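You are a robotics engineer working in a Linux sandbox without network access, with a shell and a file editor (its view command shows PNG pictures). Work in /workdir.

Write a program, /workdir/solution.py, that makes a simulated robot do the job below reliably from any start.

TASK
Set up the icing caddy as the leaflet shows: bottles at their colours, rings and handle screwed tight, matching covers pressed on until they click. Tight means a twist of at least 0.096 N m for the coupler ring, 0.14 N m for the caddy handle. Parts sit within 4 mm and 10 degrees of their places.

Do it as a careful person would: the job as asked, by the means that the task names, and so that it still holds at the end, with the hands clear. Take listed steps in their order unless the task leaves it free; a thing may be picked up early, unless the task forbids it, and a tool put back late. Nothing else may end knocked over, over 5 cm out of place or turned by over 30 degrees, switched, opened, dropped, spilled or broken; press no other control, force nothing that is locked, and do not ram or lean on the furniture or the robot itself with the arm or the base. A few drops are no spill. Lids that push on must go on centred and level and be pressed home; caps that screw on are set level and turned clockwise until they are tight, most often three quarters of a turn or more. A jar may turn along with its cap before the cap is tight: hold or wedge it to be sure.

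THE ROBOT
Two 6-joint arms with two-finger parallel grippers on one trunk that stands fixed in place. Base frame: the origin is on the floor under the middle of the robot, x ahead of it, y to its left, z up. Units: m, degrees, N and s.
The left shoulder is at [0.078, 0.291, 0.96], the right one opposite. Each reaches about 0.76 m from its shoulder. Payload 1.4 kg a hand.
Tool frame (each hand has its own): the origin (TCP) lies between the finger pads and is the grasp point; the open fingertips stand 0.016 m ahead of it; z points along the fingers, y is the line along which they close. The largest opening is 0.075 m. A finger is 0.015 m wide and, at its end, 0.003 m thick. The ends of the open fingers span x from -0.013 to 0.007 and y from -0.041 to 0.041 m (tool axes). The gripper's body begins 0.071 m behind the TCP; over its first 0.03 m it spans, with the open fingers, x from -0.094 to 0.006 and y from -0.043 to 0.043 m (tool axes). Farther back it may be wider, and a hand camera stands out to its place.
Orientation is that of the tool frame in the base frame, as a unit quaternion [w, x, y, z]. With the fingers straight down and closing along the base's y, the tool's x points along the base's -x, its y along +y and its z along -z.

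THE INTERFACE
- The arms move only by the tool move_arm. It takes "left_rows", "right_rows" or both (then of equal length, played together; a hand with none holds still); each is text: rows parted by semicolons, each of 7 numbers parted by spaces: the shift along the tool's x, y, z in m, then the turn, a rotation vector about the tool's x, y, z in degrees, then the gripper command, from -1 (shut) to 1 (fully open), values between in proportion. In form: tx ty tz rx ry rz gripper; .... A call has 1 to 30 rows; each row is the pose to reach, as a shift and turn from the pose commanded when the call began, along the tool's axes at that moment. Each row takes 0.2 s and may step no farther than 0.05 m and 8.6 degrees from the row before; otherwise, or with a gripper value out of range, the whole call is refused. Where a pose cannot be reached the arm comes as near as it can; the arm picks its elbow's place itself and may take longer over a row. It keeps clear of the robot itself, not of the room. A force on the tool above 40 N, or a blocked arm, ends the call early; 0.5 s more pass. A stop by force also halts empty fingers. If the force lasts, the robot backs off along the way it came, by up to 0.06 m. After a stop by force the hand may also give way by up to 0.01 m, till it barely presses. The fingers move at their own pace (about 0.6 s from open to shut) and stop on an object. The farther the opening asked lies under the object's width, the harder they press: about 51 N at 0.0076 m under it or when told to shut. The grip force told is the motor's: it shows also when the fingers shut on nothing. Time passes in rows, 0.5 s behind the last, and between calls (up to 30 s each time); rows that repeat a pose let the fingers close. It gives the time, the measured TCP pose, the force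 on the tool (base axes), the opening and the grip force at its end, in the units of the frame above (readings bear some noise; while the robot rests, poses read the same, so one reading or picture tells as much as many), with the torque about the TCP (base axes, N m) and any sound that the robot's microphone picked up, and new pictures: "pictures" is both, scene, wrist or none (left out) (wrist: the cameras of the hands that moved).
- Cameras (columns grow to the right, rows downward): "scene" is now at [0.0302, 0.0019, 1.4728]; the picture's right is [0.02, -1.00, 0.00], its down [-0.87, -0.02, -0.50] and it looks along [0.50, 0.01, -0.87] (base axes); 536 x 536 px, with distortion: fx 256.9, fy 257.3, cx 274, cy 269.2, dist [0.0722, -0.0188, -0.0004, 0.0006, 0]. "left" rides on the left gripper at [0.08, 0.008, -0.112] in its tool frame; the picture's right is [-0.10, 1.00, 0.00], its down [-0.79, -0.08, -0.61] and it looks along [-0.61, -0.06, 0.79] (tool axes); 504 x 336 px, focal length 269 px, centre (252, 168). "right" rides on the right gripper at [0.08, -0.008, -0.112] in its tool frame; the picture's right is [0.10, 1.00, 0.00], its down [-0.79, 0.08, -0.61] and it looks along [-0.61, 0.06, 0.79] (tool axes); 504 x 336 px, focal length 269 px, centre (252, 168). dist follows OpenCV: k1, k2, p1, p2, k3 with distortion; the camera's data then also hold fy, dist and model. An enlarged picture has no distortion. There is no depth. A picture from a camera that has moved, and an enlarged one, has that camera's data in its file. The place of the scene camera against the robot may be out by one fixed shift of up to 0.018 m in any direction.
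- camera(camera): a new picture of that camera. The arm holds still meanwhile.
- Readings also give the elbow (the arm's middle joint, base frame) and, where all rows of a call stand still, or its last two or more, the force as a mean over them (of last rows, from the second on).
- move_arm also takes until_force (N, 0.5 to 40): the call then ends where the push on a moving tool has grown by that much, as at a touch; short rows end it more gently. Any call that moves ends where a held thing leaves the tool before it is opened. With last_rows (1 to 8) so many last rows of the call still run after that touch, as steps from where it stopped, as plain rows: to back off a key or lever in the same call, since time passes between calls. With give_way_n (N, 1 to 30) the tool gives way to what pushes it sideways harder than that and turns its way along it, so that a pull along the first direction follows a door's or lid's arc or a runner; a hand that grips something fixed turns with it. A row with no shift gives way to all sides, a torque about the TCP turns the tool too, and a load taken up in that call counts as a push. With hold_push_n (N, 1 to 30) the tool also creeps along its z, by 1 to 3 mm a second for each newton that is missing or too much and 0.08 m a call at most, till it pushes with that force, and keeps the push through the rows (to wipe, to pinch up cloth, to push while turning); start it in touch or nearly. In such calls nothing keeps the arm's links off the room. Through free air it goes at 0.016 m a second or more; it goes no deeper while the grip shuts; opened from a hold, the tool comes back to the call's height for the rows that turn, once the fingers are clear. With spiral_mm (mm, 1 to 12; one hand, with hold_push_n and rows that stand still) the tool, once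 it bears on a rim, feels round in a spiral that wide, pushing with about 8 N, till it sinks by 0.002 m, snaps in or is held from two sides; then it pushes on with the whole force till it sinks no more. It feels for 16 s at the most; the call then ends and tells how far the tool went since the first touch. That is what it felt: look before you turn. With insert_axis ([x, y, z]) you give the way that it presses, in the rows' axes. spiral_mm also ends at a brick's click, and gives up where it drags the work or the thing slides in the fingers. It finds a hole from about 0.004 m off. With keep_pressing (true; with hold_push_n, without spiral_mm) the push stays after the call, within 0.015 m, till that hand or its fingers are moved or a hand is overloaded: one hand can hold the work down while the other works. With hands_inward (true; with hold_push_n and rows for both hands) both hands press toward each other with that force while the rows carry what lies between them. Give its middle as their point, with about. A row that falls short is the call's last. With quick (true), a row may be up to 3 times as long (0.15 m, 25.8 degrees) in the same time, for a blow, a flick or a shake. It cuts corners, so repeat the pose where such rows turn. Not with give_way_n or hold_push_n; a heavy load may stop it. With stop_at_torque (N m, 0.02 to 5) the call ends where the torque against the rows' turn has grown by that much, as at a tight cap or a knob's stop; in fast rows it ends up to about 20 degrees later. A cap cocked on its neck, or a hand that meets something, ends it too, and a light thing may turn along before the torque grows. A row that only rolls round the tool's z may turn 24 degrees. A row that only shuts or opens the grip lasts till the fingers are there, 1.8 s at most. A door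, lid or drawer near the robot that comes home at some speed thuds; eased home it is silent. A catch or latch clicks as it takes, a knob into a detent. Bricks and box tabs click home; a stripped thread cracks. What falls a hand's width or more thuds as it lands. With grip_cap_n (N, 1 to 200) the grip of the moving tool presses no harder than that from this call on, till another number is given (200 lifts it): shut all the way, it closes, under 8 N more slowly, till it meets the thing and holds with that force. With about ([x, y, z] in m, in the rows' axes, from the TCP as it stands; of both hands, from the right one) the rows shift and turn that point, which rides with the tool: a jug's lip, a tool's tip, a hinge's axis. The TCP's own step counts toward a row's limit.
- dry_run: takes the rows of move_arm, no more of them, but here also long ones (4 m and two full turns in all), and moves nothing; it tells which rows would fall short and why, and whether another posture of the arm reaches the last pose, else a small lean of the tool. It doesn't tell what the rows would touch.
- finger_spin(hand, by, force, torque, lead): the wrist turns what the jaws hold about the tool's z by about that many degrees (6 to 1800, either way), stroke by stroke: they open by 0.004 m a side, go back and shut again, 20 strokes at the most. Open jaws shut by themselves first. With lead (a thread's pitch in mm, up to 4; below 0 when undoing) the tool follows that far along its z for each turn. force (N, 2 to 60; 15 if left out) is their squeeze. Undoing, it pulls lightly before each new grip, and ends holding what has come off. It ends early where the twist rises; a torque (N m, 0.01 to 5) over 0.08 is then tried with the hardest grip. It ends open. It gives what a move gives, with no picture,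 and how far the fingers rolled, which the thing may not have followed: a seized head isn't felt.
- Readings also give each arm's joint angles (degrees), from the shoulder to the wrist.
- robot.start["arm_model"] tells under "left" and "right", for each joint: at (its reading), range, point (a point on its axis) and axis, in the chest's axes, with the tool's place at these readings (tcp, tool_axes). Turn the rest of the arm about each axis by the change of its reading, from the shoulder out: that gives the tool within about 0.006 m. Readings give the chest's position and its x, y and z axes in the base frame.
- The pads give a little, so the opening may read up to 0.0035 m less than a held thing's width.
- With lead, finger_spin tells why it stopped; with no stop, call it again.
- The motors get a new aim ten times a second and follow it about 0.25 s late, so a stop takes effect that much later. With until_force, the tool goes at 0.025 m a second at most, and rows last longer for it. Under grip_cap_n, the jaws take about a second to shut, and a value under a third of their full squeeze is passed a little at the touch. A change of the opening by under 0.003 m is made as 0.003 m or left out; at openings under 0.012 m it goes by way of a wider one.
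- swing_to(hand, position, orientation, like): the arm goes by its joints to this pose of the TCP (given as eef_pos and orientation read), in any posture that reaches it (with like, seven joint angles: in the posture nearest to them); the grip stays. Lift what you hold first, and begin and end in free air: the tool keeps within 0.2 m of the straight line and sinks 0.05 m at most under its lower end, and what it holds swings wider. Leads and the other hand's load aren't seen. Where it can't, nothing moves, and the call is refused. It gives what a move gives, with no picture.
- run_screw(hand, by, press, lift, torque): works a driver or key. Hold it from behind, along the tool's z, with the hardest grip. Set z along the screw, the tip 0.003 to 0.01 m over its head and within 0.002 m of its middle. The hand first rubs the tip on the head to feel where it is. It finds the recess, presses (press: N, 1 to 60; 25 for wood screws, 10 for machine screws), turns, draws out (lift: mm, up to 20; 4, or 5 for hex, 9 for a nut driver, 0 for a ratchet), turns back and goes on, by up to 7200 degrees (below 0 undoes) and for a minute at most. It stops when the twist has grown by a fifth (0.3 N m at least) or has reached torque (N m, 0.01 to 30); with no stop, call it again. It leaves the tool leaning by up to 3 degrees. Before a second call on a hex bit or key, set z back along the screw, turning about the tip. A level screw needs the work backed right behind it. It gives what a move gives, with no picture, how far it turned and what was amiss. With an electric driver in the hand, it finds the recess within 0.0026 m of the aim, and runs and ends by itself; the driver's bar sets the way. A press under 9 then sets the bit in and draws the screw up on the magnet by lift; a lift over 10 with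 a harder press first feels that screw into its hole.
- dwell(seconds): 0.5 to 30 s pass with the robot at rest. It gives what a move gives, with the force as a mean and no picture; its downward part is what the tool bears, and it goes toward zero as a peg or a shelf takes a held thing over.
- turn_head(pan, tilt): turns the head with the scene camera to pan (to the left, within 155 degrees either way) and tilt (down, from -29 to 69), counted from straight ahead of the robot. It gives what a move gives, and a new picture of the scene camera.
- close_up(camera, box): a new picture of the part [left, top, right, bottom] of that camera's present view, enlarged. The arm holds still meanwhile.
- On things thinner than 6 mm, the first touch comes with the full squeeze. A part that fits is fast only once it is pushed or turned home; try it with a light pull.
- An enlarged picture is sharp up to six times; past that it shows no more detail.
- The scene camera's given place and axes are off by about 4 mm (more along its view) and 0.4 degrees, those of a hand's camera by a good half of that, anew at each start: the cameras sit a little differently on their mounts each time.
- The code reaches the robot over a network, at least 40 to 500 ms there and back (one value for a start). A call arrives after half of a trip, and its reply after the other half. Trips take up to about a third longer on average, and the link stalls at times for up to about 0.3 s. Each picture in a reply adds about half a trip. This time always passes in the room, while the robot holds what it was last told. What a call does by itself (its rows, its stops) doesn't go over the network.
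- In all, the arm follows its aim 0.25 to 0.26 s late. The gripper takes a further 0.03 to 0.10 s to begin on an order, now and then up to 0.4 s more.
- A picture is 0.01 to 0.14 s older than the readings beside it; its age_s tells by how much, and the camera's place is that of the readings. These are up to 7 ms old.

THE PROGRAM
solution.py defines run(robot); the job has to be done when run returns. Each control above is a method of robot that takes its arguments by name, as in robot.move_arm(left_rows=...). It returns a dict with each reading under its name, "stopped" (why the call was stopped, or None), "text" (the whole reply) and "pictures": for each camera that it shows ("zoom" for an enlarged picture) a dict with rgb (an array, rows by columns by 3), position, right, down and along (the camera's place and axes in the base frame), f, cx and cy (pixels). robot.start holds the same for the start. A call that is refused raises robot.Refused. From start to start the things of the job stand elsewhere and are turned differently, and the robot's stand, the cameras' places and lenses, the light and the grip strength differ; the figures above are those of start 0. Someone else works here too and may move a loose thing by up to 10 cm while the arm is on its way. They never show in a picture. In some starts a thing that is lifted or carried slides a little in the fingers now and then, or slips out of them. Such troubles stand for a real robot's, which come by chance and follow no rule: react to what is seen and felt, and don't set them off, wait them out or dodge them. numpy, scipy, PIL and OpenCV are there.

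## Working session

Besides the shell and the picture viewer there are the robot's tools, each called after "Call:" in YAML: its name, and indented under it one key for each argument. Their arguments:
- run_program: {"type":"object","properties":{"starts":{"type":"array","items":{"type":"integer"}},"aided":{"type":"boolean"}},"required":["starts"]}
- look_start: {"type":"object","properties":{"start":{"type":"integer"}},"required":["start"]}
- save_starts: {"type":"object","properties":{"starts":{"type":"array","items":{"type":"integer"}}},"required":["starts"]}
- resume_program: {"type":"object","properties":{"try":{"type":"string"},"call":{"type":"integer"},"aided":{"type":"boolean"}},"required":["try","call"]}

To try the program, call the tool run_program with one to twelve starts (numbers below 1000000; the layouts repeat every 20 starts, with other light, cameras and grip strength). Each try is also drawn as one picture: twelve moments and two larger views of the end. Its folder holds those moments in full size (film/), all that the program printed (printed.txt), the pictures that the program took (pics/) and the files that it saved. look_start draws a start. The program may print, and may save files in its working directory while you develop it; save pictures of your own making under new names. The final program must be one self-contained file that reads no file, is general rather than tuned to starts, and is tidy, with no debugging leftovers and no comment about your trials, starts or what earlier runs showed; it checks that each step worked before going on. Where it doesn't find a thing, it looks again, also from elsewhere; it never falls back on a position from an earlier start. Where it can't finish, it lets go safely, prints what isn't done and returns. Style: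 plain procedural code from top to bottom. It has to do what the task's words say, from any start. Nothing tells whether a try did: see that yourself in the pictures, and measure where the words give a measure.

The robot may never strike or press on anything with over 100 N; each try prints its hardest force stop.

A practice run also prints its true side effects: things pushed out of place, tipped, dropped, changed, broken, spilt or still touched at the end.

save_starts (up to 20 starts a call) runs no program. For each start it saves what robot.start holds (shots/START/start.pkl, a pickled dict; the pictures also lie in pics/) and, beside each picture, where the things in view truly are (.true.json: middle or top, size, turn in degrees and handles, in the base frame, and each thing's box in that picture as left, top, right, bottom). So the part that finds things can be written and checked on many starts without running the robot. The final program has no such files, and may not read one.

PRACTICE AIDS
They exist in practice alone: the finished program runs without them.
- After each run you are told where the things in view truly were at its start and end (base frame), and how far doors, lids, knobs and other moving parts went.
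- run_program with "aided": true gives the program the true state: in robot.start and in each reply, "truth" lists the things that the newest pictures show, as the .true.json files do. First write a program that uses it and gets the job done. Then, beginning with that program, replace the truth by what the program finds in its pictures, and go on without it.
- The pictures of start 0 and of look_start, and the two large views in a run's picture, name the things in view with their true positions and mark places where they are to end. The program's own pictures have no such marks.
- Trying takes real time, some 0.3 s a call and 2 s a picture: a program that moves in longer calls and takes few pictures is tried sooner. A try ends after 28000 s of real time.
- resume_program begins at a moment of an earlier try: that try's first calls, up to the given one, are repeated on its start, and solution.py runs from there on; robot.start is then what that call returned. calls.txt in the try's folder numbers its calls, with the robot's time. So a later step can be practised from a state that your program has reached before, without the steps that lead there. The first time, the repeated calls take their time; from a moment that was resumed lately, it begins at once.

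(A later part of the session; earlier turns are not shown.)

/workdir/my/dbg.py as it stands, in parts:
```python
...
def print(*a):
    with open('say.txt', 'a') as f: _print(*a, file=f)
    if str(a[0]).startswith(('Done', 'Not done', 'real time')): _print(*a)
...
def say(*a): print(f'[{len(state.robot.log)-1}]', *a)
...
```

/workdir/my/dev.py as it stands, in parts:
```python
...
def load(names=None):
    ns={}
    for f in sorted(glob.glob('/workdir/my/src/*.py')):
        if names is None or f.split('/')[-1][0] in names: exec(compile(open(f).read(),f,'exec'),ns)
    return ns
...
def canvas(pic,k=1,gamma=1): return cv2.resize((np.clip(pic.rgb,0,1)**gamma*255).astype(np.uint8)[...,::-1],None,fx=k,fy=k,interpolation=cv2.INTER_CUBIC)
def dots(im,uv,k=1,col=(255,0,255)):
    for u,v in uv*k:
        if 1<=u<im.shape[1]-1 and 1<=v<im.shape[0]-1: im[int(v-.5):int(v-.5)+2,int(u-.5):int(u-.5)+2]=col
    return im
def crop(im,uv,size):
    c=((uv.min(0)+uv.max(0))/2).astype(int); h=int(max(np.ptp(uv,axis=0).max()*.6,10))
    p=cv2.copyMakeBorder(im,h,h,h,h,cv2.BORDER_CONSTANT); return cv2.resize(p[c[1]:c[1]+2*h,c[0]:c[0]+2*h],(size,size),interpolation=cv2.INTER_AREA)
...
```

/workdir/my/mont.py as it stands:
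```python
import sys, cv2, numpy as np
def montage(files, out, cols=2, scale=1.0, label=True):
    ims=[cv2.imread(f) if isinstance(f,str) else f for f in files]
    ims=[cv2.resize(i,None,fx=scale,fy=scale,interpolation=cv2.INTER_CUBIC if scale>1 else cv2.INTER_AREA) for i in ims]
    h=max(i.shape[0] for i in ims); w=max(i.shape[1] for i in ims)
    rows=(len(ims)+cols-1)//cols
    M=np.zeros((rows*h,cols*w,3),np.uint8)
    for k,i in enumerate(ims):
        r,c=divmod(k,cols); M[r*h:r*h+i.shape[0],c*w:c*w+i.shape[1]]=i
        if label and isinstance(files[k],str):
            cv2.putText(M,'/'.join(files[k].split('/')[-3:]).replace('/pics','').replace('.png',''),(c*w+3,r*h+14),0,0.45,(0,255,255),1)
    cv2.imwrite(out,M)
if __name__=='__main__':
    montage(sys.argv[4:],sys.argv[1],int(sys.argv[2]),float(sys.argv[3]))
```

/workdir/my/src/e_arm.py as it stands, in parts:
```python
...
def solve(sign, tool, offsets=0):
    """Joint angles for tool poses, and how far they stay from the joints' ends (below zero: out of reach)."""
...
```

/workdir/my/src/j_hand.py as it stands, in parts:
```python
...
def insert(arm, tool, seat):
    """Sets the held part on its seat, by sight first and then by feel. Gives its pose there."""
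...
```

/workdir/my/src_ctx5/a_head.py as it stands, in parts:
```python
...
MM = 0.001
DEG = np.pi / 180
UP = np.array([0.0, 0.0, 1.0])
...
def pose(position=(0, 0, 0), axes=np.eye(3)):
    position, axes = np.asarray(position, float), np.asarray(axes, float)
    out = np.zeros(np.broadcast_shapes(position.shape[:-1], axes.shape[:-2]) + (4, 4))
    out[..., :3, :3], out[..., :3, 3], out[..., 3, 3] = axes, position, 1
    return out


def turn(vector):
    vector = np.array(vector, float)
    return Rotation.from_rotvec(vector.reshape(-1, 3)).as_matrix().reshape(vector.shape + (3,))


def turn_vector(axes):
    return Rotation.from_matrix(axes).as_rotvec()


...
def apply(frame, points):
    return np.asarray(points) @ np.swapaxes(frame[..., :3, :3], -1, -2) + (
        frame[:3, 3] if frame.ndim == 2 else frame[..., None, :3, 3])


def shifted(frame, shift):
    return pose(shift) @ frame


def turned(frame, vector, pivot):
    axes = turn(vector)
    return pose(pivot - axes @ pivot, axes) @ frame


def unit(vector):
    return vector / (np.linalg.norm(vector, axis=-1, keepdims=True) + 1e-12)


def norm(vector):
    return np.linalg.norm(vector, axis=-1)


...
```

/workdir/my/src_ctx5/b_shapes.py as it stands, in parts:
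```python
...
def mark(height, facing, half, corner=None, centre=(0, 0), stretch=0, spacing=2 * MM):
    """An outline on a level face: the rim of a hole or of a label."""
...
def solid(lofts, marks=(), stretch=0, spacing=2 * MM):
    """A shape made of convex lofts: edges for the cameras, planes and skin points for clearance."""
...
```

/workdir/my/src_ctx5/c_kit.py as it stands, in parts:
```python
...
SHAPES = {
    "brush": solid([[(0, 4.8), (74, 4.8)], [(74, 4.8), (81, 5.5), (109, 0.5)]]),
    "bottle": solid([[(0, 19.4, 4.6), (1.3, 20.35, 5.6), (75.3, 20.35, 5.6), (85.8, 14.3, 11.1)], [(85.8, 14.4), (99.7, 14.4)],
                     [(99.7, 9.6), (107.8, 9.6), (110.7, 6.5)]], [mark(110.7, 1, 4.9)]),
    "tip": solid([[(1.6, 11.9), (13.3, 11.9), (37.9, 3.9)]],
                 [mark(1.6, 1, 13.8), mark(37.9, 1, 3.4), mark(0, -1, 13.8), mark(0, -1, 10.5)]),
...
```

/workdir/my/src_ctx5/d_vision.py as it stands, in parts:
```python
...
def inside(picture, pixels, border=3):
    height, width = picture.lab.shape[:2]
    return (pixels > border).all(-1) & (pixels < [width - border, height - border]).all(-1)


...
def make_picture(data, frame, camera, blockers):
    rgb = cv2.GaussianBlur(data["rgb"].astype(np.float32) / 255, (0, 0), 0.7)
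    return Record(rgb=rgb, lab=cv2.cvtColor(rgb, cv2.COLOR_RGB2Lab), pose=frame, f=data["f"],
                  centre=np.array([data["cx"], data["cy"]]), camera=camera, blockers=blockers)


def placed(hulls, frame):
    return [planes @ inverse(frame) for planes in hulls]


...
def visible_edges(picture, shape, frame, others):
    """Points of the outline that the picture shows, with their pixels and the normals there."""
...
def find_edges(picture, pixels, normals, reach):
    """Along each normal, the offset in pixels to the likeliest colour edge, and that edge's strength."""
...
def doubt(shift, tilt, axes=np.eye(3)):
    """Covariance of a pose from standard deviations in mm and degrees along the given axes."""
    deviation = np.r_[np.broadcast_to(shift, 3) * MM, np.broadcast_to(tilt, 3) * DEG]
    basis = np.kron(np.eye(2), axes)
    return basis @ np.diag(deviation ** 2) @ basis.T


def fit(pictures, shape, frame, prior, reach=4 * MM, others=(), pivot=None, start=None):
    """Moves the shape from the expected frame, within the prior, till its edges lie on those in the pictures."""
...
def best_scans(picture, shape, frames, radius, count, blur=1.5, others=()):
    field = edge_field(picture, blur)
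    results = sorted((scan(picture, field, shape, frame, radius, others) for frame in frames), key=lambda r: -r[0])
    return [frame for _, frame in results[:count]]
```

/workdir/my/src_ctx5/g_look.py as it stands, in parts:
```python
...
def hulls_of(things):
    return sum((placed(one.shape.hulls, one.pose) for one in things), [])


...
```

```bash
cd /workdir && cat > my/lite.py <<'EOF'
import pickle,os,re,numpy as np
def lite(run):
    p=f'/workdir/runs/{run}/lite.pkl'
    if not os.path.exists(p):
        L=pickle.load(open(f'/workdir/runs/{run}/log.pkl','rb'))
        for n,k,r in L:
            for v in r.get('pictures',{}).values(): v['rgb']=None
        pickle.dump(L,open(p,'wb'))
    return pickle.load(open(p,'rb'))
def lines(run): return open(f'/workdir/runs/{run}/say.txt').read().split('\n')
def nums(s): return np.array([float(x) for x in re.findall(r'-?\d+\.?\d*(?:e-?\d+)?',s)])
EOF
cat > my/t_tip.py <<'EOF'
import sys; sys.path.insert(0,'/workdir/my')
from lite import *
np.set_printoptions(precision=1,suppress=True,linewidth=200)
for s in sys.argv[1:]:
    run=s if '_' in s else f'027_start{s}'; L=lite(run); on=False; prev=None
    for l in lines(run):
        if 'CHECKPOINT' in l: on=' tip ' in l; col=l.split()[4]
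        if on and 'PLAN' in l: print(run[4:],col,l[:130])
        if on and ('lower 4.4' in l):
            i=int(nums(l)[0]); out=[]
            for j in (i-1,i):
                T=L[j][2]['truth']; b=[t for t in T if t['name'].startswith(col) and 'bottle' in t['name']]
                tips=[t for t in T if t['name']=='icing tip']
                if not b or not tips: continue
                b=np.array(b[0]['centre']); t=min(tips,key=lambda t:np.linalg.norm(np.array(t['centre'])-b-[0,0,.07]))
                out.append(((np.array(t['centre'])-b-[0,0,.064])*1000,t['tilt']))
            print('    ',i,nums(l)[3:],*[x for o in out for x in o])
EOF
python3 my/t_tip.py 7 0 | head -70
```

```text
start7 red [302] PLAN tip left 30 4.1 1 [63. 57. 69. 23. 91.  2.] [26. 35. 79. 35. 88. -4.]
     319 [ 4.2 -1.7 10.7] [ 3. -3. 14.] 1 [ 8. -5. 11.] 0
     325 [ 4.4 -1.5 10.5] [ 3. -3. 16.] 0 [ 8. -5. 11.] 0
     331 [ 4.5 -2.8 10.5] [ 6. -2. 15.] 0 [10. -5. 11.] 0
     337 [ 1.7 -0.2  8.6] [ 3. -2. 15.] 1 [ 5. -3.  8.] 4
     344 [ 0.9 -0.5  8.9] [ 2. -4. 15.] 4 [ 4. -3. 10.] 4
start7 red [359] PLAN tip left 50 4.5 1 [58. 71. 48.  9. 89. -1.] [ 25.  22. 109.  -3.  86.  -3.]
     377 [ 2.2 -2.2  8.3] [ 3. -2. 18.] 1 [ 6. -4. 11.] 0
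     383 [ 2.8 -1.9  8.6] [ 3. -3. 17.] 1 [ 6. -5. 11.] 1
     391 [ 3.  -1.7  8.3] [ 6. -2. 18.] 1 [ 9. -4. 11.] 1
     400 [ 2.4 -1.   8.4] [ 5. -2. 17.] 2 [ 7. -4. 11.] 1
     407 [ 2.8 -0.2  7.6] [ 4. -5. 18.] 1 [ 7. -6. 10.] 4
start7 red [426] PLAN tip left 40 4.2 1 [49. 50. 83.  6. 93.  3.] [26. 27. 95. 16. 87. -3.]
     444 [ 1.3 -0.1  9.3] [ 4. -4. 16.] 1 [ 4. -3.  9.] 2
     450 [ 2.8 -1.4  9.8] [ 3. -1. 16.] 3 [ 7. -3. 11.] 3
     459 [ 2.9 -0.9 10.1] [ 5. -2. 15.] 3 [ 8. -3. 11.] 2
     466 [ 0.8 -0.8  8.3] [ 3. -1. 15.] 4 [ 4. -2.  8.] 4
     472 [ 2.8 -1.7  9.4] [ 2. -3. 15.] 4 [ 5. -6. 10.] 4
start7 red [489] PLAN tip right 140 17.6 2 [ 6. 70. 43. 31. 85. 18.] [ 43.  23. 129.   3.  67. -42.]
start7 red [520] PLAN tip left -60 7.9 1 [ 42.  28. 129.  -8.  55. -44.] [  6.  48.  83.  36.  30. 102.]
     538 [-0.2  0.6  4.5] [-2.  0. 14.] 1 [ 0. -1.  2.] 3
start7 yellow [550] PLAN tip left 50 4.8 1 [ 61.  47.  97.  -7.  58. -32.] [35. 31. 96.  2. 94.  3.]
     567 [ 2.6 -2.2  8.6] [ 2. -2. 16.] 3 [ 6. -5. 11.] 2
     573 [-0.6 -0.7  6.1] [ 3. -2. 17.] 5 [ 2. -3.  7.] 5
start7 green [585] PLAN tip right -30 5.6 1 [-12.  39. 116.  52.  81.  16.] [ 32.  47.  67.  55.  61. 110.]
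     601 [-0.2 -0.2  6.1] [ 1.  0. 13.] 1 [ 0. -1.  4.] 1
start7 blue [612] PLAN tip left 20 4.2 1 [55. 48. 83. 28. 88. -4.] [40. 39. 70. 50. 88. -5.]
     628 [ 3.1 -3.2 10.2] [ 2. -3. 15.] 2 [ 5. -7. 11.] 1
     636 [ 2.5 -2.8 10.7] [ 2. -3. 16.] 1 [ 5. -6. 11.] 1
     644 [ 2.6 -3.  10.1] [ 4. -2. 16.] 1 [ 7. -5. 11.] 0
     650 [ 3.8 -2.8 10.5] [ 2. -1. 15.] 1 [ 6. -5. 11.] 1
     657 [ 3.1 -3.4 10.6] [ 3. -5. 16.] 0 [ 5. -7. 11.] 1
start7 blue [673] PLAN tip right 20 4.2 1 [ 36.  23. 127.   9.  92.   6.] [38. 36. 75. 48. 87. -7.]
     689 [-0.9 -0.6  7.5] [ 1.  2. 15.] 1 [0. 1. 7.] 0
start0 red [318] PLAN tip right 40 5.0 1 [-22.  22. 133.  28.  50. -99.] [34. 41. 73. 24. 92.  3.]
     335 [ 1.9  2.9 10.2] [ 5.  2. 16.] 0 [ 5.  5. 11.] 0
     343 [3.3 1.2 9.6] [ 2.  3. 16.] 2 [ 6.  5. 10.] 4
     350 [1.8 1.3 9.5] [ 6.  2. 16.] 4 [ 7.  3. 10.] 7
     357 [-1.2 -1.2  4.9] [ 4.  3. 15.] 8 [3. 2. 5.] 9
start0 yellow [370] PLAN tip left 40 4.2 1 [63. 57. 73.  7. 92.  2.] [36. 46. 65. 28. 84. -7.]
     387 [ 2.  -0.1  9.3] [ 3. -3. 14.] 2 [ 3. -5.  8.] 5
     394 [ 1.1 -0.6  7.5] [ 3. -4. 15.] 5 [ 3. -3.  7.] 7
start0 green [407] PLAN tip left 40 4.2 1 [52. 54. 77.  8. 85. -6.] [ 36.  20. 106.  13.  94.   5.]
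     426 [ 3.8 -2.2 10.4] [ 2. -3. 16.] 1 [ 5. -6. 11.] 0
     435 [ 3.5 -3.3  9.8] [ 4. -4. 15.] 3 [ 8. -7. 11.] 3
     445 [ 2.4 -2.3  9.7] [ 7. -3. 17.] 4 [ 7. -4. 10.] 3
     455 [ 4.  -2.5  9.7] [ 3. -1. 15.] 4 [ 6. -4. 10.] 4
     461 [ 4.6 -2.3  9.5] [ 4. -4. 16.] 4 [ 7. -6. 10.] 4
start0 green [479] PLAN tip right 40 4.8 1 [17. 64. 60. 15. 92.  1.] [38. 27. 97. 15. 85. -6.]
     497 [ 4.5  2.5 10.7] [ 1.  1. 14.] 1 [ 6.  5. 11.] 0
     503 [ 2.9  2.5 10.6] [ 3.  3. 16.] 2 [ 5.  5. 11.] 3
     510 [ 2.4  2.2 10.1] [ 3.  2. 15.] 3 [ 5.  5. 10.] 3
     518 [ 2.5  1.8 10.2] [ 3.  3. 15.] 4 [ 4.  5. 10.] 3
     526 [1.  0.5 6.7] [ 2.  0. 15.] 4 [2. 2. 7.] 4
start0 blue [540] PLAN tip right 20 4.3 1 [ 25.  21. 130.   8.  83. -20.] [31. 32. 81. 45. 90.  1.]
     555 [-1.2 -0.2  4.9] [ 1.  1. 16.] 1 [0. 0. 6.] 1
```

```bash
cd /workdir && ls runs/027_start7/dbg | grep -E '^03(0|1|2)' | grep jpg | tr '\n' ' '; python3 my/mont.py tmp/m.png 2 1.0 runs/027_start7/dbg/0316_seat.jpg runs/027_start0/dbg/$(ls runs/027_start0/dbg | grep -E '^033.*seat.jpg' | head -1)
```

```text
0306_part.jpg 0312_seat.jpg 0316_seat.jpg 0321_seat.jpg 0323_seat.jpg 0327_seat.jpg 0329_seat.jpg 
```

View /workdir/tmp/m.png

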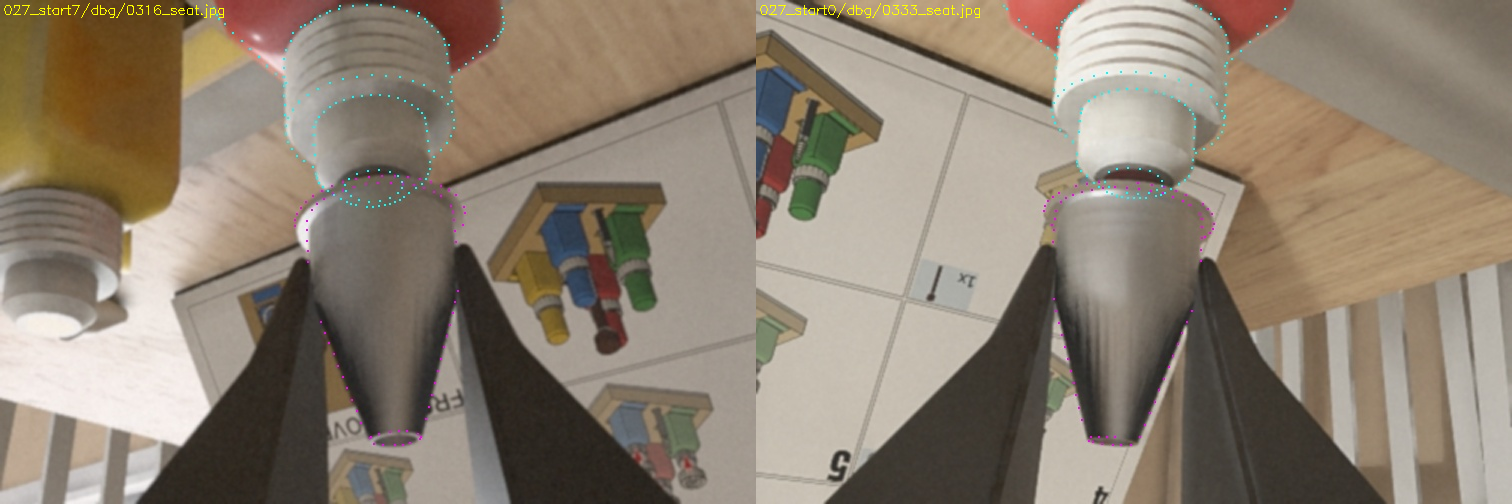

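```bash
cd /workdir && cat my/shapefit.py | head -60; cat > my/t_bias.py <<'EOF'
import sys,glob; sys.path.insert(0,'/workdir/my')
from lite import *
from dev import load
ns=load(); globals().update({k:ns[k] for k in ('apply','SHAPES','unit','SEATS')})
np.set_printoptions(precision=1,suppress=True,linewidth=200)
NAMES={'tip':'icing tip','ring':'coupler ring','brush':'tip brush','cover':'%s tip cover','bottle':'%s icing bottle'}
def cases(runs):
  for run in runs:
    L=lite(run); kind=None; ls=lines(run); off=None
    for k,l in enumerate(ls):
        if 'CHECKPOINT' in l:
            kind,col=l.split()[3:5]; st=pickle.load(open(f'/workdir/runs/{run}/ck/{l.split()[2]}.pkl','rb'))
        if re.match(r'\[\d+\]   seat',l) and '   held' in ls[k-1] and kind in ('tip','ring','cover'):
            i=int(nums(l)[0]); cam,bl,(part,seat)=pickle.load(open(f'/workdir/runs/{run}/dbg/{i:04d}_seat.pkl','rb'))
            T=L[i][2]['truth']; b=[t for t in T if t['name']==NAMES['bottle']%col]
            ps=[t for t in T if t['name']==(NAMES[kind]%col if '%' in NAMES[kind] else NAMES[kind])]
            if not b or not ps: continue
            bt=[p for p in st['parts'] if p.kind=='bottle' and p.colour==col][0]
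            bw=apply(bt.pose,SHAPES['bottle'].middle); off=bw-b[0]['centre']
            mid=apply(part,SHAPES[kind].middle); t=min(ps,key=lambda t:np.linalg.norm(t['centre']+off-mid))
            if np.linalg.norm(t['centre']+off-mid)>.012: continue
            top=bw+[0,0,.05]
            yield dict(run=run,i=i,kind=kind,col=col,cam=cam,bl=bl,part=part,seat=seat,true=t['centre']+off,tilt=t['tilt'],mid=mid,top=top,bottle=bt.pose,first='lower' not in ls[k-2] and 'reach' not in ls[k-2],st=st,byaw=b[0]['yaw'])
if __name__=='__main__':
    out={}
    for c in cases(sys.argv[1:]):
        cam=c['cam']; ray=unit(c['mid']-cam[:3,3]); side=unit(np.cross(ray,[0,0,1])); B=np.array([ray,side,np.cross(side,ray)])
        ep=B@(c['mid']-c['true'])*1e3; es=B@(apply(c['seat'],c['top'])-c['top'])*1e3
        out.setdefault(c['kind'],{}).setdefault(c['run'],[]).append(np.r_[ep,es,ep-es,np.linalg.norm(c['mid']-cam[:3,3])*1e3])
    for k,d in out.items():
        print(k,'part(ray,side,up) seat diff dist')
        for r,v in d.items(): v=np.array(v); print('  ',r[4:],len(v),v.mean(0),v.std(0)[6:9])
EOF
python3 my/t_bias.py 027_start{0,2,7,8,9,10,12,14,18}
```

```text
import sys; sys.path.insert(0,'/workdir/my')
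from t2 import *
MODELS={
 'tip':(lambda p: solid([[(p[1],p[2]),(p[3],p[2]),(p[4],p[5])]],[mark(p[1],1,p[0]),mark(0,-1,p[0]),mark(p[4],1,p[6]),mark(0,-1,p[7])]),[13.5,1.5,11.8,14,38,4,3.2,10.3]),
 'ring':(lambda p: solid([[(0,p[0]),(p[1],p[0]),(p[2],p[3])]],[mark(p[2],1,p[4]),mark(p[2],1,p[3])]),[18.6,15.7,16.7,17.6,12.3]),
 'cover':(lambda p: solid([[(0,p[0]),(p[1],p[0]),(p[2],p[3])]],[mark(p[2],1,p[3]),mark(0,-1,13.5)]),[15.5,37,40,13.5]),
 'bottle':(lambda p: solid([[(0,p[0],p[1]),(p[2],p[0],p[1]),(p[3],p[4],p[5])],[(p[3],p[6]),(p[7],p[6])],[(p[7],p[8]),(p[9],p[8]),(p[10],p[11])]],[mark(p[10],1,p[12])]),[20.5,5,75,85.4,14.2,11,14.2,99.7,9.7,107.7,110.7,6.8,4.9]),
 'handle':(lambda p: solid([[(0,p[0]),(p[1],p[0])],[(p[1],p[0]),(p[2],p[3]),(p[4],p[3]),(p[5],p[6]),(p[7],p[8])]]),[7.5,134,142.8,15.3,157.8,160.5,13.8,162,11])}
def refine(kind,V,show=True,pr=1.0):
    make,p0=MODELS[kind]; p0=np.array(p0,float)+0.00137*np.arange(1,len(p0)+1); p=p0.copy(); n=len(p)
    ids=sorted({v[1] for v in V}); P=[pic(v) for v in V]
    shape=make(p); F=[]
    for v,q in zip(V,P):
        fr=[v[2]]+best_scans(q,shape,[v[2]],8*MM,1)
        F.append(max((fit([q],shape,v[2],doubt(2,.5 if abs(v[2][2,2])>.99 else 3)+doubt(0,[0,0,3 if kind=='bottle' else 0]),4*MM,v[6],start=f) for f in fr),key=lambda o:o.support))
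    ok=[k for k in range(len(V)) if F[k].support>0.4]; print(kind,np.array([f.support for f in F]).round(2))
    V=[V[k] for k in ok]; P=[P[k] for k in ok]; F=[F[k].pose for k in ok]
    for reach in (2,1.5,1.2,1,.8,.8,.6,.6):
        shape=make(p); D=[(make(p+1e-7*np.eye(n)[k]).edges[:,:3]-shape.edges[:,:3])/1e-7 for k in range(n)]
        N=n+6*len(V); H=np.zeros((N,N)); b=np.zeros(N); H[:n,:n]=np.eye(n)/pr**2; b[:n]=(p0-p)/pr**2
        for i,(v,q,f) in enumerate(zip(V,P,F)):
            local,px,nm=visible_edges(q,shape,f,v[6]); idx=norm(local[:,None]-shape.edges[:,:3]).argmin(1)
            pts=apply(f,local); depth=(pts-q.pose[:3,3])@q.pose[:3,2]; sc=q.f/np.median(depth); r=max(reach*MM*sc,1.5)
            off,st=find_edges(q,px,nm,r); push=np.column_stack([nm*q.f,-((px-q.centre)*nm).sum(1)])/depth[:,None]@q.pose[:3,:3].T
            rows=np.zeros((len(px),N)); rows[:,:n]=np.column_stack([(push*(d[idx]@f[:3,:3].T)).sum(1) for d in D])
            c=apply(f,shape.middle); rows[:,n+6*i:n+6*i+6]=np.column_stack([push,np.cross(pts-c,push)])
            sp=max(r/3,.5); w=np.clip((st-.5)/1.5,0,1)/(1+(off/sp)**2)/(2*sp)**2
            H+=rows.T@(rows*w[:,None]); b+=rows.T@(off*w)
        W=np.linalg.inv(doubt(.8,.2))
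        for pid in ids:
            m=[i for i in range(len(V)) if V[i][1]==pid]
            if not m: continue
            e=np.array([np.r_[apply(F[i],shape.middle),turn_vector(F[i][:3,:3]@F[m[0]][:3,:3].T)] for i in m])
            for a,i in enumerate(m):
                s=slice(n+6*i,n+6*i+6); b[s]-=W@(e[a]-e.mean(0))
                for j in m: H[s,n+6*j:n+6*j+6]+=W*((i==j)-1/len(m))
                up=abs(V[i][2][2,2])>.99; T=np.linalg.inv(doubt(50,[.2,.2,5] if up else 5)); H[s,s]+=T; b[s]-=T@np.r_[0,0,0,turn_vector(F[i][:3,:3]@V[i][2][:3,:3].T) if not up else between(UP,F[i][:3,2])]
        x=np.linalg.solve(H,b); p+=x[:n]
        F=[shifted(turned(f,x[n+6*i+3:n+6*i+6],apply(f,shape.middle)),x[n+6*i:n+6*i+3]) for i,f in enumerate(F)]
    print(' was',p0,'\n now',p.round(2),'\n sd ',np.sqrt(np.diag(np.linalg.inv(H))[:n]).round(2))
    for pid in ids:
        m=[i for i in range(len(V)) if V[i][1]==pid]
        if m: e=np.array([F[i][:3,3] for i in m])*1000; print('  foot',e.mean(0).round(1),'sd',e.std(0).round(2),'survey',(V[m[0]][2][:3,3]*1000).round(1))
    ims=[]
    for q,f in zip(P,F):
        uv=visible_edges(q,make(p),f,[])[1]; ims.append(crop(dots(canvas(q,2,.8),uv,2),uv*2,330))
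    return ims
if __name__=='__main__':
    seen=set(); U=[]
    for o in views:
        key=tuple(o[3][:3,3].round(2))
        if key not in seen: seen.add(key); U.append(o)
    ims=[]
    for kind in sys.argv[1:]:
        r=refine(kind,[v for v in U if v[0]==kind]); ims+=[r[int(k)] for k in np.linspace(0,len(r)-1,3 if kind=='ring' else 4 if kind=='tip' else 3)]
    montage(ims,'tmp/m.png',4)
tip part(ray,side,up) seat diff dist
   start0 34 [ -2.5   1.2  -0.6   0.9   1.1   0.2  -3.4   0.   -0.9 138.7] [1.2 0.3 0.5]
   start2 72 [ -2.    0.2  -1.    1.4   0.4   0.2  -3.4  -0.2  -1.1 142. ] [1.5 0.4 0.6]
   start7 50 [ -2.7  -0.7  -1.8   0.8  -0.5  -0.4  -3.5  -0.2  -1.4 142.4] [1.3 0.5 0.7]
   start8 16 [ -1.7  -1.4   0.    1.3  -1.    0.4  -3.   -0.5  -0.4 142.8] [1.1 0.6 1.2]
   start9 48 [ -3.    1.   -1.1   1.    0.9   0.1  -4.    0.1  -1.2 138.9] [1.3 0.5 0.5]
   start10 38 [ -1.9   0.2   0.1   1.1   0.2   0.9  -3.    0.   -0.8 142.2] [1.3 0.4 0.5]
   start12 38 [ -2.   -1.2  -0.3   1.3  -1.    0.6  -3.3  -0.2  -1.  139.5] [1.5 0.3 0.4]
   start14 38 [ -2.5  -0.5  -0.6   1.2  -0.5   0.4  -3.7   0.   -1.  141.4] [1.5 0.4 0.5]
   start18 38 [ -1.4   0.7  -0.7   1.    0.8   0.5  -2.5  -0.1  -1.2 142.7] [2.8 0.4 0.5]
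ring part(ray,side,up) seat diff dist
   start0 8 [ -0.4   2.5   0.2  -0.2   2.1  -0.3  -0.2   0.3   0.6 144.1] [0.5 0.9 0.9]
   start2 6 [ -1.1   0.6   0.3   0.3   0.4   0.2  -1.3   0.2   0.  146.8] [1.  0.4 0.5]
   start7 6 [ -1.1  -0.3   0.   -0.6  -0.3  -0.2  -0.5  -0.    0.3 147.1] [0.6 0.3 0.7]
   start8 8 [ -0.5   0.5   1.7  -1.4   0.4   1.    0.9   0.    0.7 148.9] [1.4 0.2 0.8]
   start10 8 [ -1.    0.7   0.9  -0.8   0.8   0.6  -0.3  -0.1   0.3 147.8] [0.5 0.7 0.3]
   start12 8 [ -1.3   0.5   0.4  -0.9   0.3   0.4  -0.5   0.2   0.  146. ] [0.6 0.6 0.3]
   start14 8 [ -2.   -0.2   0.1  -1.4  -0.2   0.2  -0.6  -0.   -0.2 146.5] [0.6 0.6 0.3]
   start18 8 [ -1.4   1.9   0.2  -0.3   1.5  -0.2  -1.    0.4   0.4 152.4] [0.9 0.6 0.3]
cover part(ray,side,up) seat diff dist
   start0 6 [  1.3   0.6  -0.4  -0.1   0.6  -0.    1.4   0.   -0.4 142.5] [0.2 0.5 0.3]
   start10 6 [  0.2  -0.1   0.2   0.2  -0.1   0.4   0.    0.   -0.2 147.9] [1.1 0.2 0.7]
   start12 6 [  1.6   0.3  -0.2  -0.    0.1   0.3   1.7   0.2  -0.5 144.7] [1.1 0.9 0.5]
   start14 2 [ -1.1  -0.5  -3.2  -0.9  -0.9  -1.   -0.1   0.5  -2.1 144.8] [0.  0.  0.5]
   start18 6 [  0.    0.5  -0.5  -1.2   1.   -0.3   1.3  -0.5  -0.2 150.6] [0.9 0.8 1. ]
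```

```bash
cd /workdir && cat > my/t_shape.py <<'EOF'
import sys,glob; sys.path.insert(0,'/workdir/my')
from t_bias import *
from dev import *
globals().update(ns)
import cv2
def pictures(runs,kind,step):
    p=f'tmp/held_{kind}.pkl'
    if os.path.exists(p): return pickle.load(open(p,'rb'))
    out=[]
    for run in runs:
        cs=[c for c in cases([run]) if c['kind']==kind and c['tilt']<=2][::step]
        L=pickle.load(open(f'/workdir/runs/{run}/log.pkl','rb'))
        for c in cs:
            d=dict(L[c['i']][2]['pictures']['zoom']); d['rgb']=cv2.imdecode(d['rgb'],1); c['data']=d
            c['others']=hulls_of([p for p in c['st']['parts'] if p.pose is not None and p.seat and not(p.seat.colour==c['col'])]); del c['st']; out.append(c)
    pickle.dump(out,open(p,'wb')); return out
MODELS={
 'tip':(lambda p: solid([[(p[1],p[2]),(p[3],p[8]),(p[4],p[5])]],[mark(p[1],1,p[0]),mark(0,-1,p[0]),mark(p[4],1,p[6])]),[13.6,1.6,11.9,13.3,37.9,3.9,3.4,10.3,11.9]),
 'cover':(lambda p: solid([[(0,p[0]),(p[1],p[4]),(p[2],p[3])]],[mark(p[2],1,p[3])]),[15.5,37,40,13.5,15.5]),
 'ring':(lambda p: solid([[(0,p[0]),(p[1],p[0]),(p[2],p[3])]],[mark(p[2],1,p[4]),mark(p[2],1,p[3])]),[18.8,15.4,16.5,17.8,12.35]),
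 'bottle':(lambda p: solid([[(0,19.4,4.6),(1.3,p[0],p[1]),(p[2],p[0],p[1]),(p[3],p[4],p[5])],[(p[3],p[6]),(p[7],p[6])],[(p[7],p[8]),(p[9],p[8]),(p[10],p[11])]],[mark(p[10],1,p[12])]),[20.35,5.6,75.3,85.8,14.3,11.1,14.4,99.7,9.6,107.8,110.7,6.5,4.9])}
def refine(kind,C,anchors,blocks,sd=(1.0,0.7),pr=0.7):
    make,p0=MODELS[kind]; p0=np.array(p0,float)+0.00137*np.arange(1,len(p0)+1); p=p0.copy(); n=len(p)
    P=[make_picture(c['data'],c['cam'],'x',c['bl']) for c in C]; F=list(anchors); W=np.linalg.inv(doubt(*sd))
    for reach in (2.5,2,1.5,1.2,1,.8,.8,.6,.6,.5):
        shape=make(p); D=[(make(p+1e-7*np.eye(n)[k]).edges[:,:3]-shape.edges[:,:3])/1e-7 for k in range(n)]
        N=n+6*len(C); H=np.zeros((N,N)); b=np.zeros(N); H[:n,:n]=np.eye(n)/pr**2; b[:n]=(p0-p)/pr**2; E=[]
        for i,(q,f) in enumerate(zip(P,F)):
            local,px,nm=visible_edges(q,shape,f,blocks[i]); idx=norm(local[:,None]-shape.edges[:,:3]).argmin(1)
            pts=apply(f,local); depth=(pts-q.pose[:3,3])@q.pose[:3,2]; sc=q.f/np.median(depth); r=max(reach*MM*sc,1.5)
            off,st=find_edges(q,px,nm,r); push=np.column_stack([nm*q.f,-((px-q.centre)*nm).sum(1)])/depth[:,None]@q.pose[:3,:3].T
            rows=np.zeros((len(px),N)); rows[:,:n]=np.column_stack([(push*(d[idx]@f[:3,:3].T)).sum(1) for d in D])
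            m=shape.middle+[0,0,.04*(kind=='bottle')]; c=apply(f,m); s=slice(n+6*i,n+6*i+6); rows[:,s]=np.column_stack([push,np.cross(pts-c,push)])
            sp=max(r/3,.5); w=np.clip((st-.5)/1.5,0,1)/(1+(off/sp)**2)/(2*sp)**2/4
            H+=rows.T@(rows*w[:,None]); b+=rows.T@(off*w)
            e=np.r_[c-apply(anchors[i],m),turn_vector(f[:3,:3]@anchors[i][:3,:3].T)]; H[s,s]+=W; b[s]-=W@e
            E.append(e[:3]@unit(c-q.pose[:3,3]))
        x=np.linalg.solve(H,b); p+=x[:n]
        F=[shifted(turned(f,x[n+6*i+3:n+6*i+6],apply(f,m)),x[n+6*i:n+6*i+3]) for i,f in enumerate(F)]
    np.set_printoptions(precision=2)
    print(kind,len(C),' was',p0,'\n now',p.round(2),'\n sd ',np.sqrt(np.diag(np.linalg.inv(H))[:n]).round(2),'ray',np.mean(E)*1e3,np.std(E)*1e3)
    ims=[]
    for q,f in list(zip(P,F))[::max(len(P)//4,1)][:4]:
        uv=visible_edges(q,make(p),f,[])[1]; uv=uv[inside(q,uv)]; ims.append(crop(dots(canvas(q,3,.8),uv,3),uv*3,400))
    return ims
if __name__=='__main__':
    runs=[f'027_start{s}' for s in (0,2,7,8,9,10,12,14,18)]
    C=pictures(runs,'tip',4); ims=[]
    A=[pose(c['true']-SHAPES['tip'].middle) for c in C]
    ims+=refine('tip',C,A,[placed(SHAPES['bottle'].hulls,c['seat']@c['bottle']) for c in C])
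    A=[c['bottle']@pose(axes=turn(UP*((c['byaw']+45)%90-45)*DEG)) for c in C]
    ims+=refine('bottle',C,A,[placed(SHAPES['tip'].hulls,c['part'])+c['others'] for c in C],(1.2,.7))
    montage(ims,'tmp/m.png',4)
EOF
time python3 my/t_shape.py
```

```text
tip 70  was [13.6   1.6  11.9  13.31 37.91  3.91  3.41 10.31 11.91] 
 now [13.55  0.97 13.06 13.36 37.9   3.85  3.63 10.31 11.77] 
 sd  [0.08 0.13 0.07 0.51 0.12 0.04 0.39 0.7  0.16] ray -0.00835129423787807 0.22267758563540932
bottle 70  was [ 20.35   5.6   75.3   85.81  14.31  11.11  14.41  99.71   9.61 107.81 110.72   6.52   4.92] 
 now [ 20.34   6.47  76.83  87.    14.28  11.26  14.41  99.15   9.52 108.49 110.94   6.4    4.96] 
 sd  [0.1  0.37 0.22 0.16 0.05 0.46 0.02 0.15 0.03 0.17 0.16 0.18 0.07] ray 0.014853666903984224 0.30941170009569424
real	0m27.082s
user	0m41.896s
sys	0m3.280s
```

View /workdir/tmp/m.png

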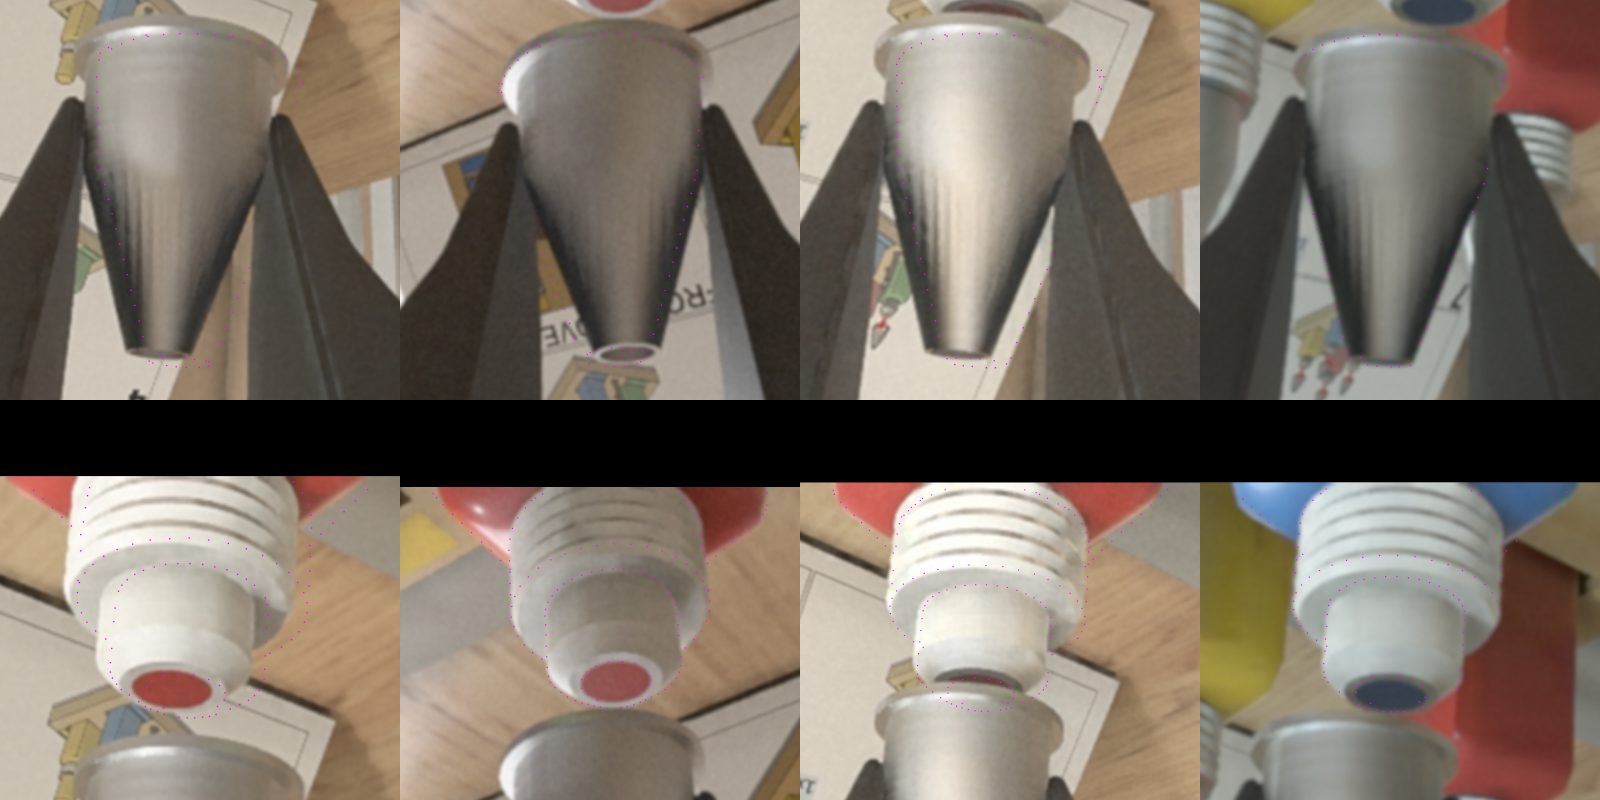

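```bash
cd /workdir && python3 - <<'EOF'
s=open('my/t_shape.py').read()
s=s.replace("F=list(anchors); W=np.linalg.inv(doubt(*sd))","""F=[]; Ws=[]; sh=make(p)
    for q,a,bl in zip(P,anchors,blocks):
        c=apply(a,sh.middle+[0,0,.04*(kind=='bottle')]); ray=unit(c-q.pose[:3,3]); side=unit(np.cross(ray,UP)); B=np.column_stack([ray,side,np.cross(ray,side)])
        pri=doubt([sd[0],4,4],0,B)+doubt(0,sd[1]); Ws.append(np.linalg.inv(pri))
        pri=doubt([.1,4,4],0,B)+doubt(0,sd[1])
        F.append(max((fit([q],sh,a,pri,4*MM,bl,c,st) for st in [a]+best_scans(q,sh,[a],5*MM,1,others=bl)),key=lambda o:o.support).pose)""")
s=s.replace("H[s,s]+=W; b[s]-=W@e","H[s,s]+=Ws[i]; b[s]-=Ws[i]@e").replace("(2*sp)**2/4","(2*sp)**2").replace("(2.5,2,1.5,1.2,1,.8,.8,.6,.6,.5)","(1.5,1.2,1,.8,.8,.6,.6,.5,.5)")
s=s.replace("""solid([[(p[1],p[2]),(p[3],p[8]),(p[4],p[5])]],[mark(p[1],1,p[0]),mark(0,-1,p[0]),mark(p[4],1,p[6])]),[13.6,1.6,11.9,13.3,37.9,3.9,3.4,10.3,11.9])""","""solid([[(0,p[0]),(p[1],p[0])],[(p[1],p[2]),(p[3],p[7]),(p[4],p[5])]],[mark(p[4],1,p[6])]),[13.5,1.0,11.9,13.3,37.9,3.9,3.0,11.9])""")
s=s.replace("ims.append(crop(dots(canvas(q,3,.8),uv,3),uv*3,400))","ims.append(dots2(q,uv))")
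s=s.replace("def refine(","""def dots2(q,uv):
    c=(uv.min(0)+uv.max(0))/2; h=np.ptp(uv,axis=0).max()*.56; k=200/h
    im=cv2.warpAffine(canvas(q,1,.8),np.float32([[k,0,200-k*(c[0]-.5)],[0,k,200-k*(c[1]-.5)]]),(400,400),flags=cv2.INTER_CUBIC)
    return dots(im,(uv-c)*k+200.5)
def refine(""",1)
open('my/t_shape.py','w').write(s)
EOF
time python3 my/t_shape.py
```

```text
tip 70  was [13.5   1.   11.9  13.31 37.91  3.91  3.01 11.91] 
 now [13.87  0.22 11.86 12.58 37.6   3.91  3.41 11.93] 
 sd  [0.03 0.03 0.03 0.24 0.04 0.02 0.1  0.08] ray 0.015957923725636317 0.8409215857403509
bottle 70  was [ 20.35   5.6   75.3   85.81  14.31  11.11  14.41  99.71   9.61 107.81 110.72   6.52   4.92] 
 now [ 20.41   7.36  77.2   85.88  14.07  10.91  14.21  99.78   9.64 107.64 110.82   6.4    4.99] 
 sd  [0.06 0.2  0.29 0.28 0.03 0.31 0.02 0.27 0.02 0.26 0.26 0.06 0.03] ray 0.04008322913110854 0.5660865019490997
real	0m30.855s
user	0m45.269s
sys	0m3.529s
```

View /workdir/tmp/m.png

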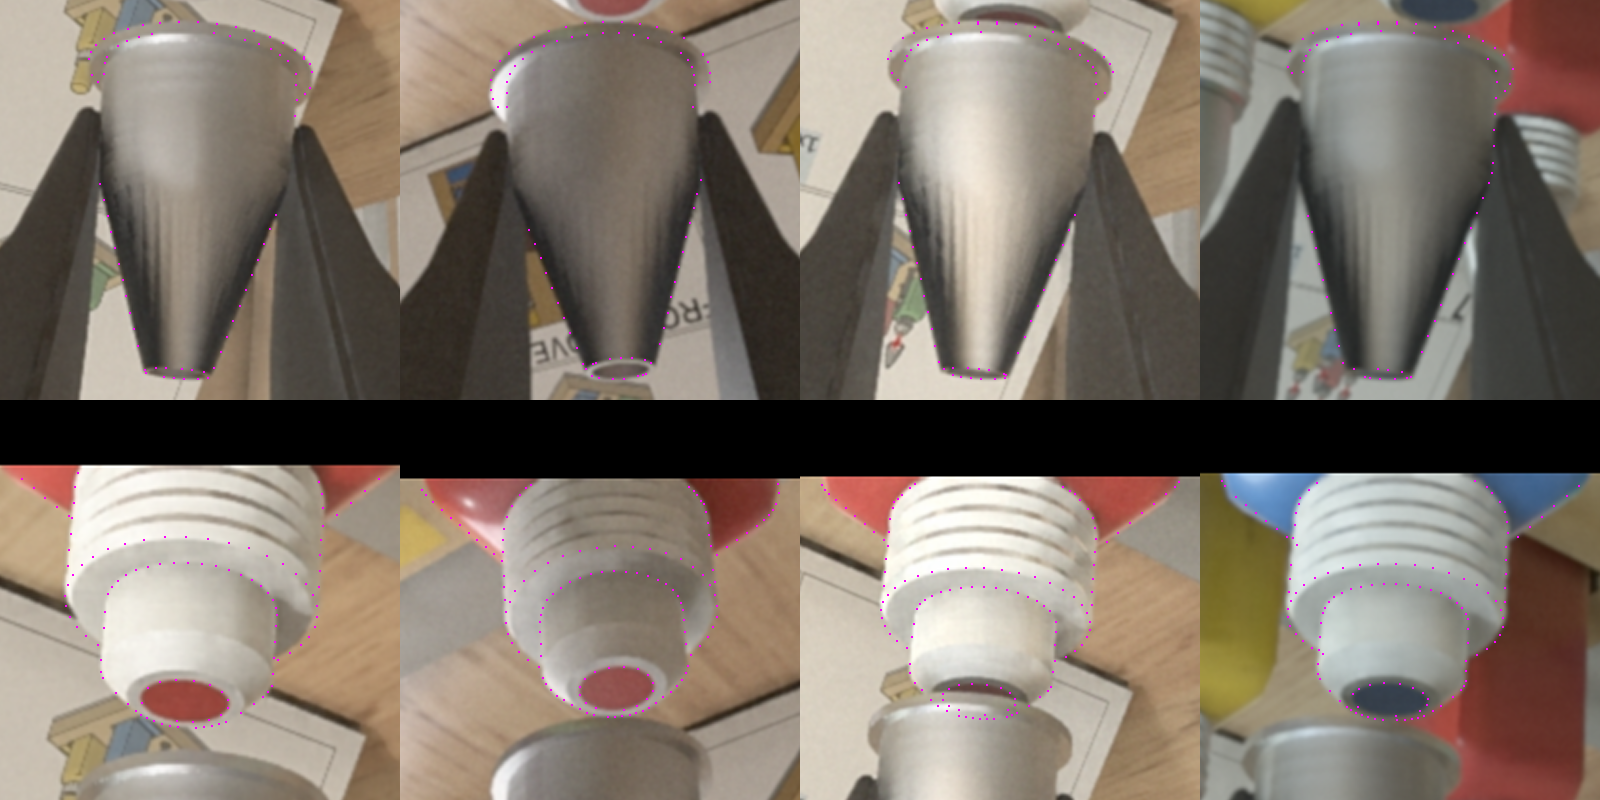

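```bash
cd /workdir && cat > my/t_eval.py <<'EOF'
import sys; sys.path.insert(0,'/workdir/my')
from t_shape import *
runs=[f'027_start{s}' for s in (0,2,7,8,9,10,12,14,18)]
C=pictures(runs,'tip',4); P=[make_picture(c['data'],c['cam'],'x',c['bl']) for c in C]
tips={'old':SHAPES['tip'],'new':solid([[(0.3,11.9),(12.6,11.9),(37.6,3.9)]],[mark(0.3,1,13.85),mark(37.6,1,3.4),mark(0,-1,13.85),mark(0,-1,10.5)]),
 'new2':solid([[(0.3,11.9),(12.6,11.9),(37.6,3.9)]],[mark(0.3,1,13.85),mark(0,-1,13.85),mark(0,-1,10.5)])}
bots={'old':SHAPES['bottle'],'new':solid([[(0,19.4,4.6),(1.3,20.35,5.6),(75.3,20.35,5.6),(85.8,14.2,11)],[(85.8,14.2),(99.75,14.2)],[(99.75,9.64),(107.7,9.64),(110.8,6.4)]],[mark(110.8,1,5)]),
 'new2':solid([[(0,19.4,4.6),(1.3,20.35,5.6),(74,20.35,5.6),(77.3,20.3,7.2),(85.8,14.1,10.9)],[(85.8,14.2),(99.75,14.2)],[(99.75,9.64),(107.7,9.64),(110.8,6.4)]],[mark(110.8,1,5)])}
R={}
for k,sh in tips.items():
    E=[]
    for c,q in zip(C,P):
        ray=unit(c['mid']-q.pose[:3,3]); side=unit(np.cross(ray,UP)); B=np.column_stack([ray,side,np.cross(side,ray)])
        a=c['part']; f=fit([q],sh,a,doubt([5,1,5],[.7,3,.7],B[:,[0,1,2]]),4*MM,placed(SHAPES['bottle'].hulls,c['seat']@c['bottle']))
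        E.append(np.r_[B.T@(apply(f.pose,[0,0,.019])-c['true'])*1e3,f.support])
    R['t'+k]=E=np.array(E); print('tip',k,E.mean(0).round(2),E.std(0).round(2))
for k,sh in bots.items():
    E=[]
    for c,q in zip(C,P):
        ray=unit(c['mid']-q.pose[:3,3]); side=unit(np.cross(ray,UP)); B=np.column_stack([ray,side,np.cross(side,ray)])
        f=fit([q],sh,c['bottle'],doubt(2,.4),3.5*MM,placed(SHAPES['tip'].hulls,c['part'])+c['others'],c['top'])
        E.append(np.r_[B.T@(f.pivot-c['top'])*1e3,f.support])
    R['b'+k]=E=np.array(E); print('bottle',k,E.mean(0).round(2),E.std(0).round(2))
for a in tips:
    for b in bots: d=(R['t'+a]-R['b'+b])[:,:3]; print(a,b,d.mean(0).round(2),d.std(0).round(2),np.abs(d[:,0]).max().round(1))
EOF
python3 my/t_eval.py
```

```text
tip old [-2.8  0.1 -0.7  0.7] [1.3 1.2 0.9 0.1]
tip new [-1.5  0.1 -0.1  0.7] [1.2 1.2 0.9 0.1]
tip new2 [-1.5  0.1 -0.1  0.7] [1.2 1.2 0.9 0. ]
bottle old [1.  0.1 0.4 0.6] [0.9 1.  0.7 0.1]
bottle new [0.5 0.1 0.5 0.6] [0.8 1.  0.8 0.1]
bottle new2 [0.5 0.1 0.5 0.7] [0.8 1.  0.8 0.1]
old old [-3.7 -0.  -1.1] [1.4 0.4 0.7] 7.6
old new [-3.3 -0.  -1.2] [1.4 0.4 0.7] 7.0
old new2 [-3.2 -0.  -1.2] [1.4 0.4 0.6] 6.9
new old [-2.5 -0.  -0.5] [1.3 0.4 0.6] 6.6
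new new [-2.  -0.  -0.6] [1.3 0.4 0.6] 6.1
new new2 [-2.  -0.  -0.6] [1.2 0.4 0.5] 6.0
new2 old [-2.5 -0.  -0.5] [1.4 0.4 0.6] 6.6
new2 new [-2.  -0.  -0.6] [1.3 0.4 0.6] 6.1
new2 new2 [-2.  -0.  -0.6] [1.3 0.4 0.5] 6.0
```

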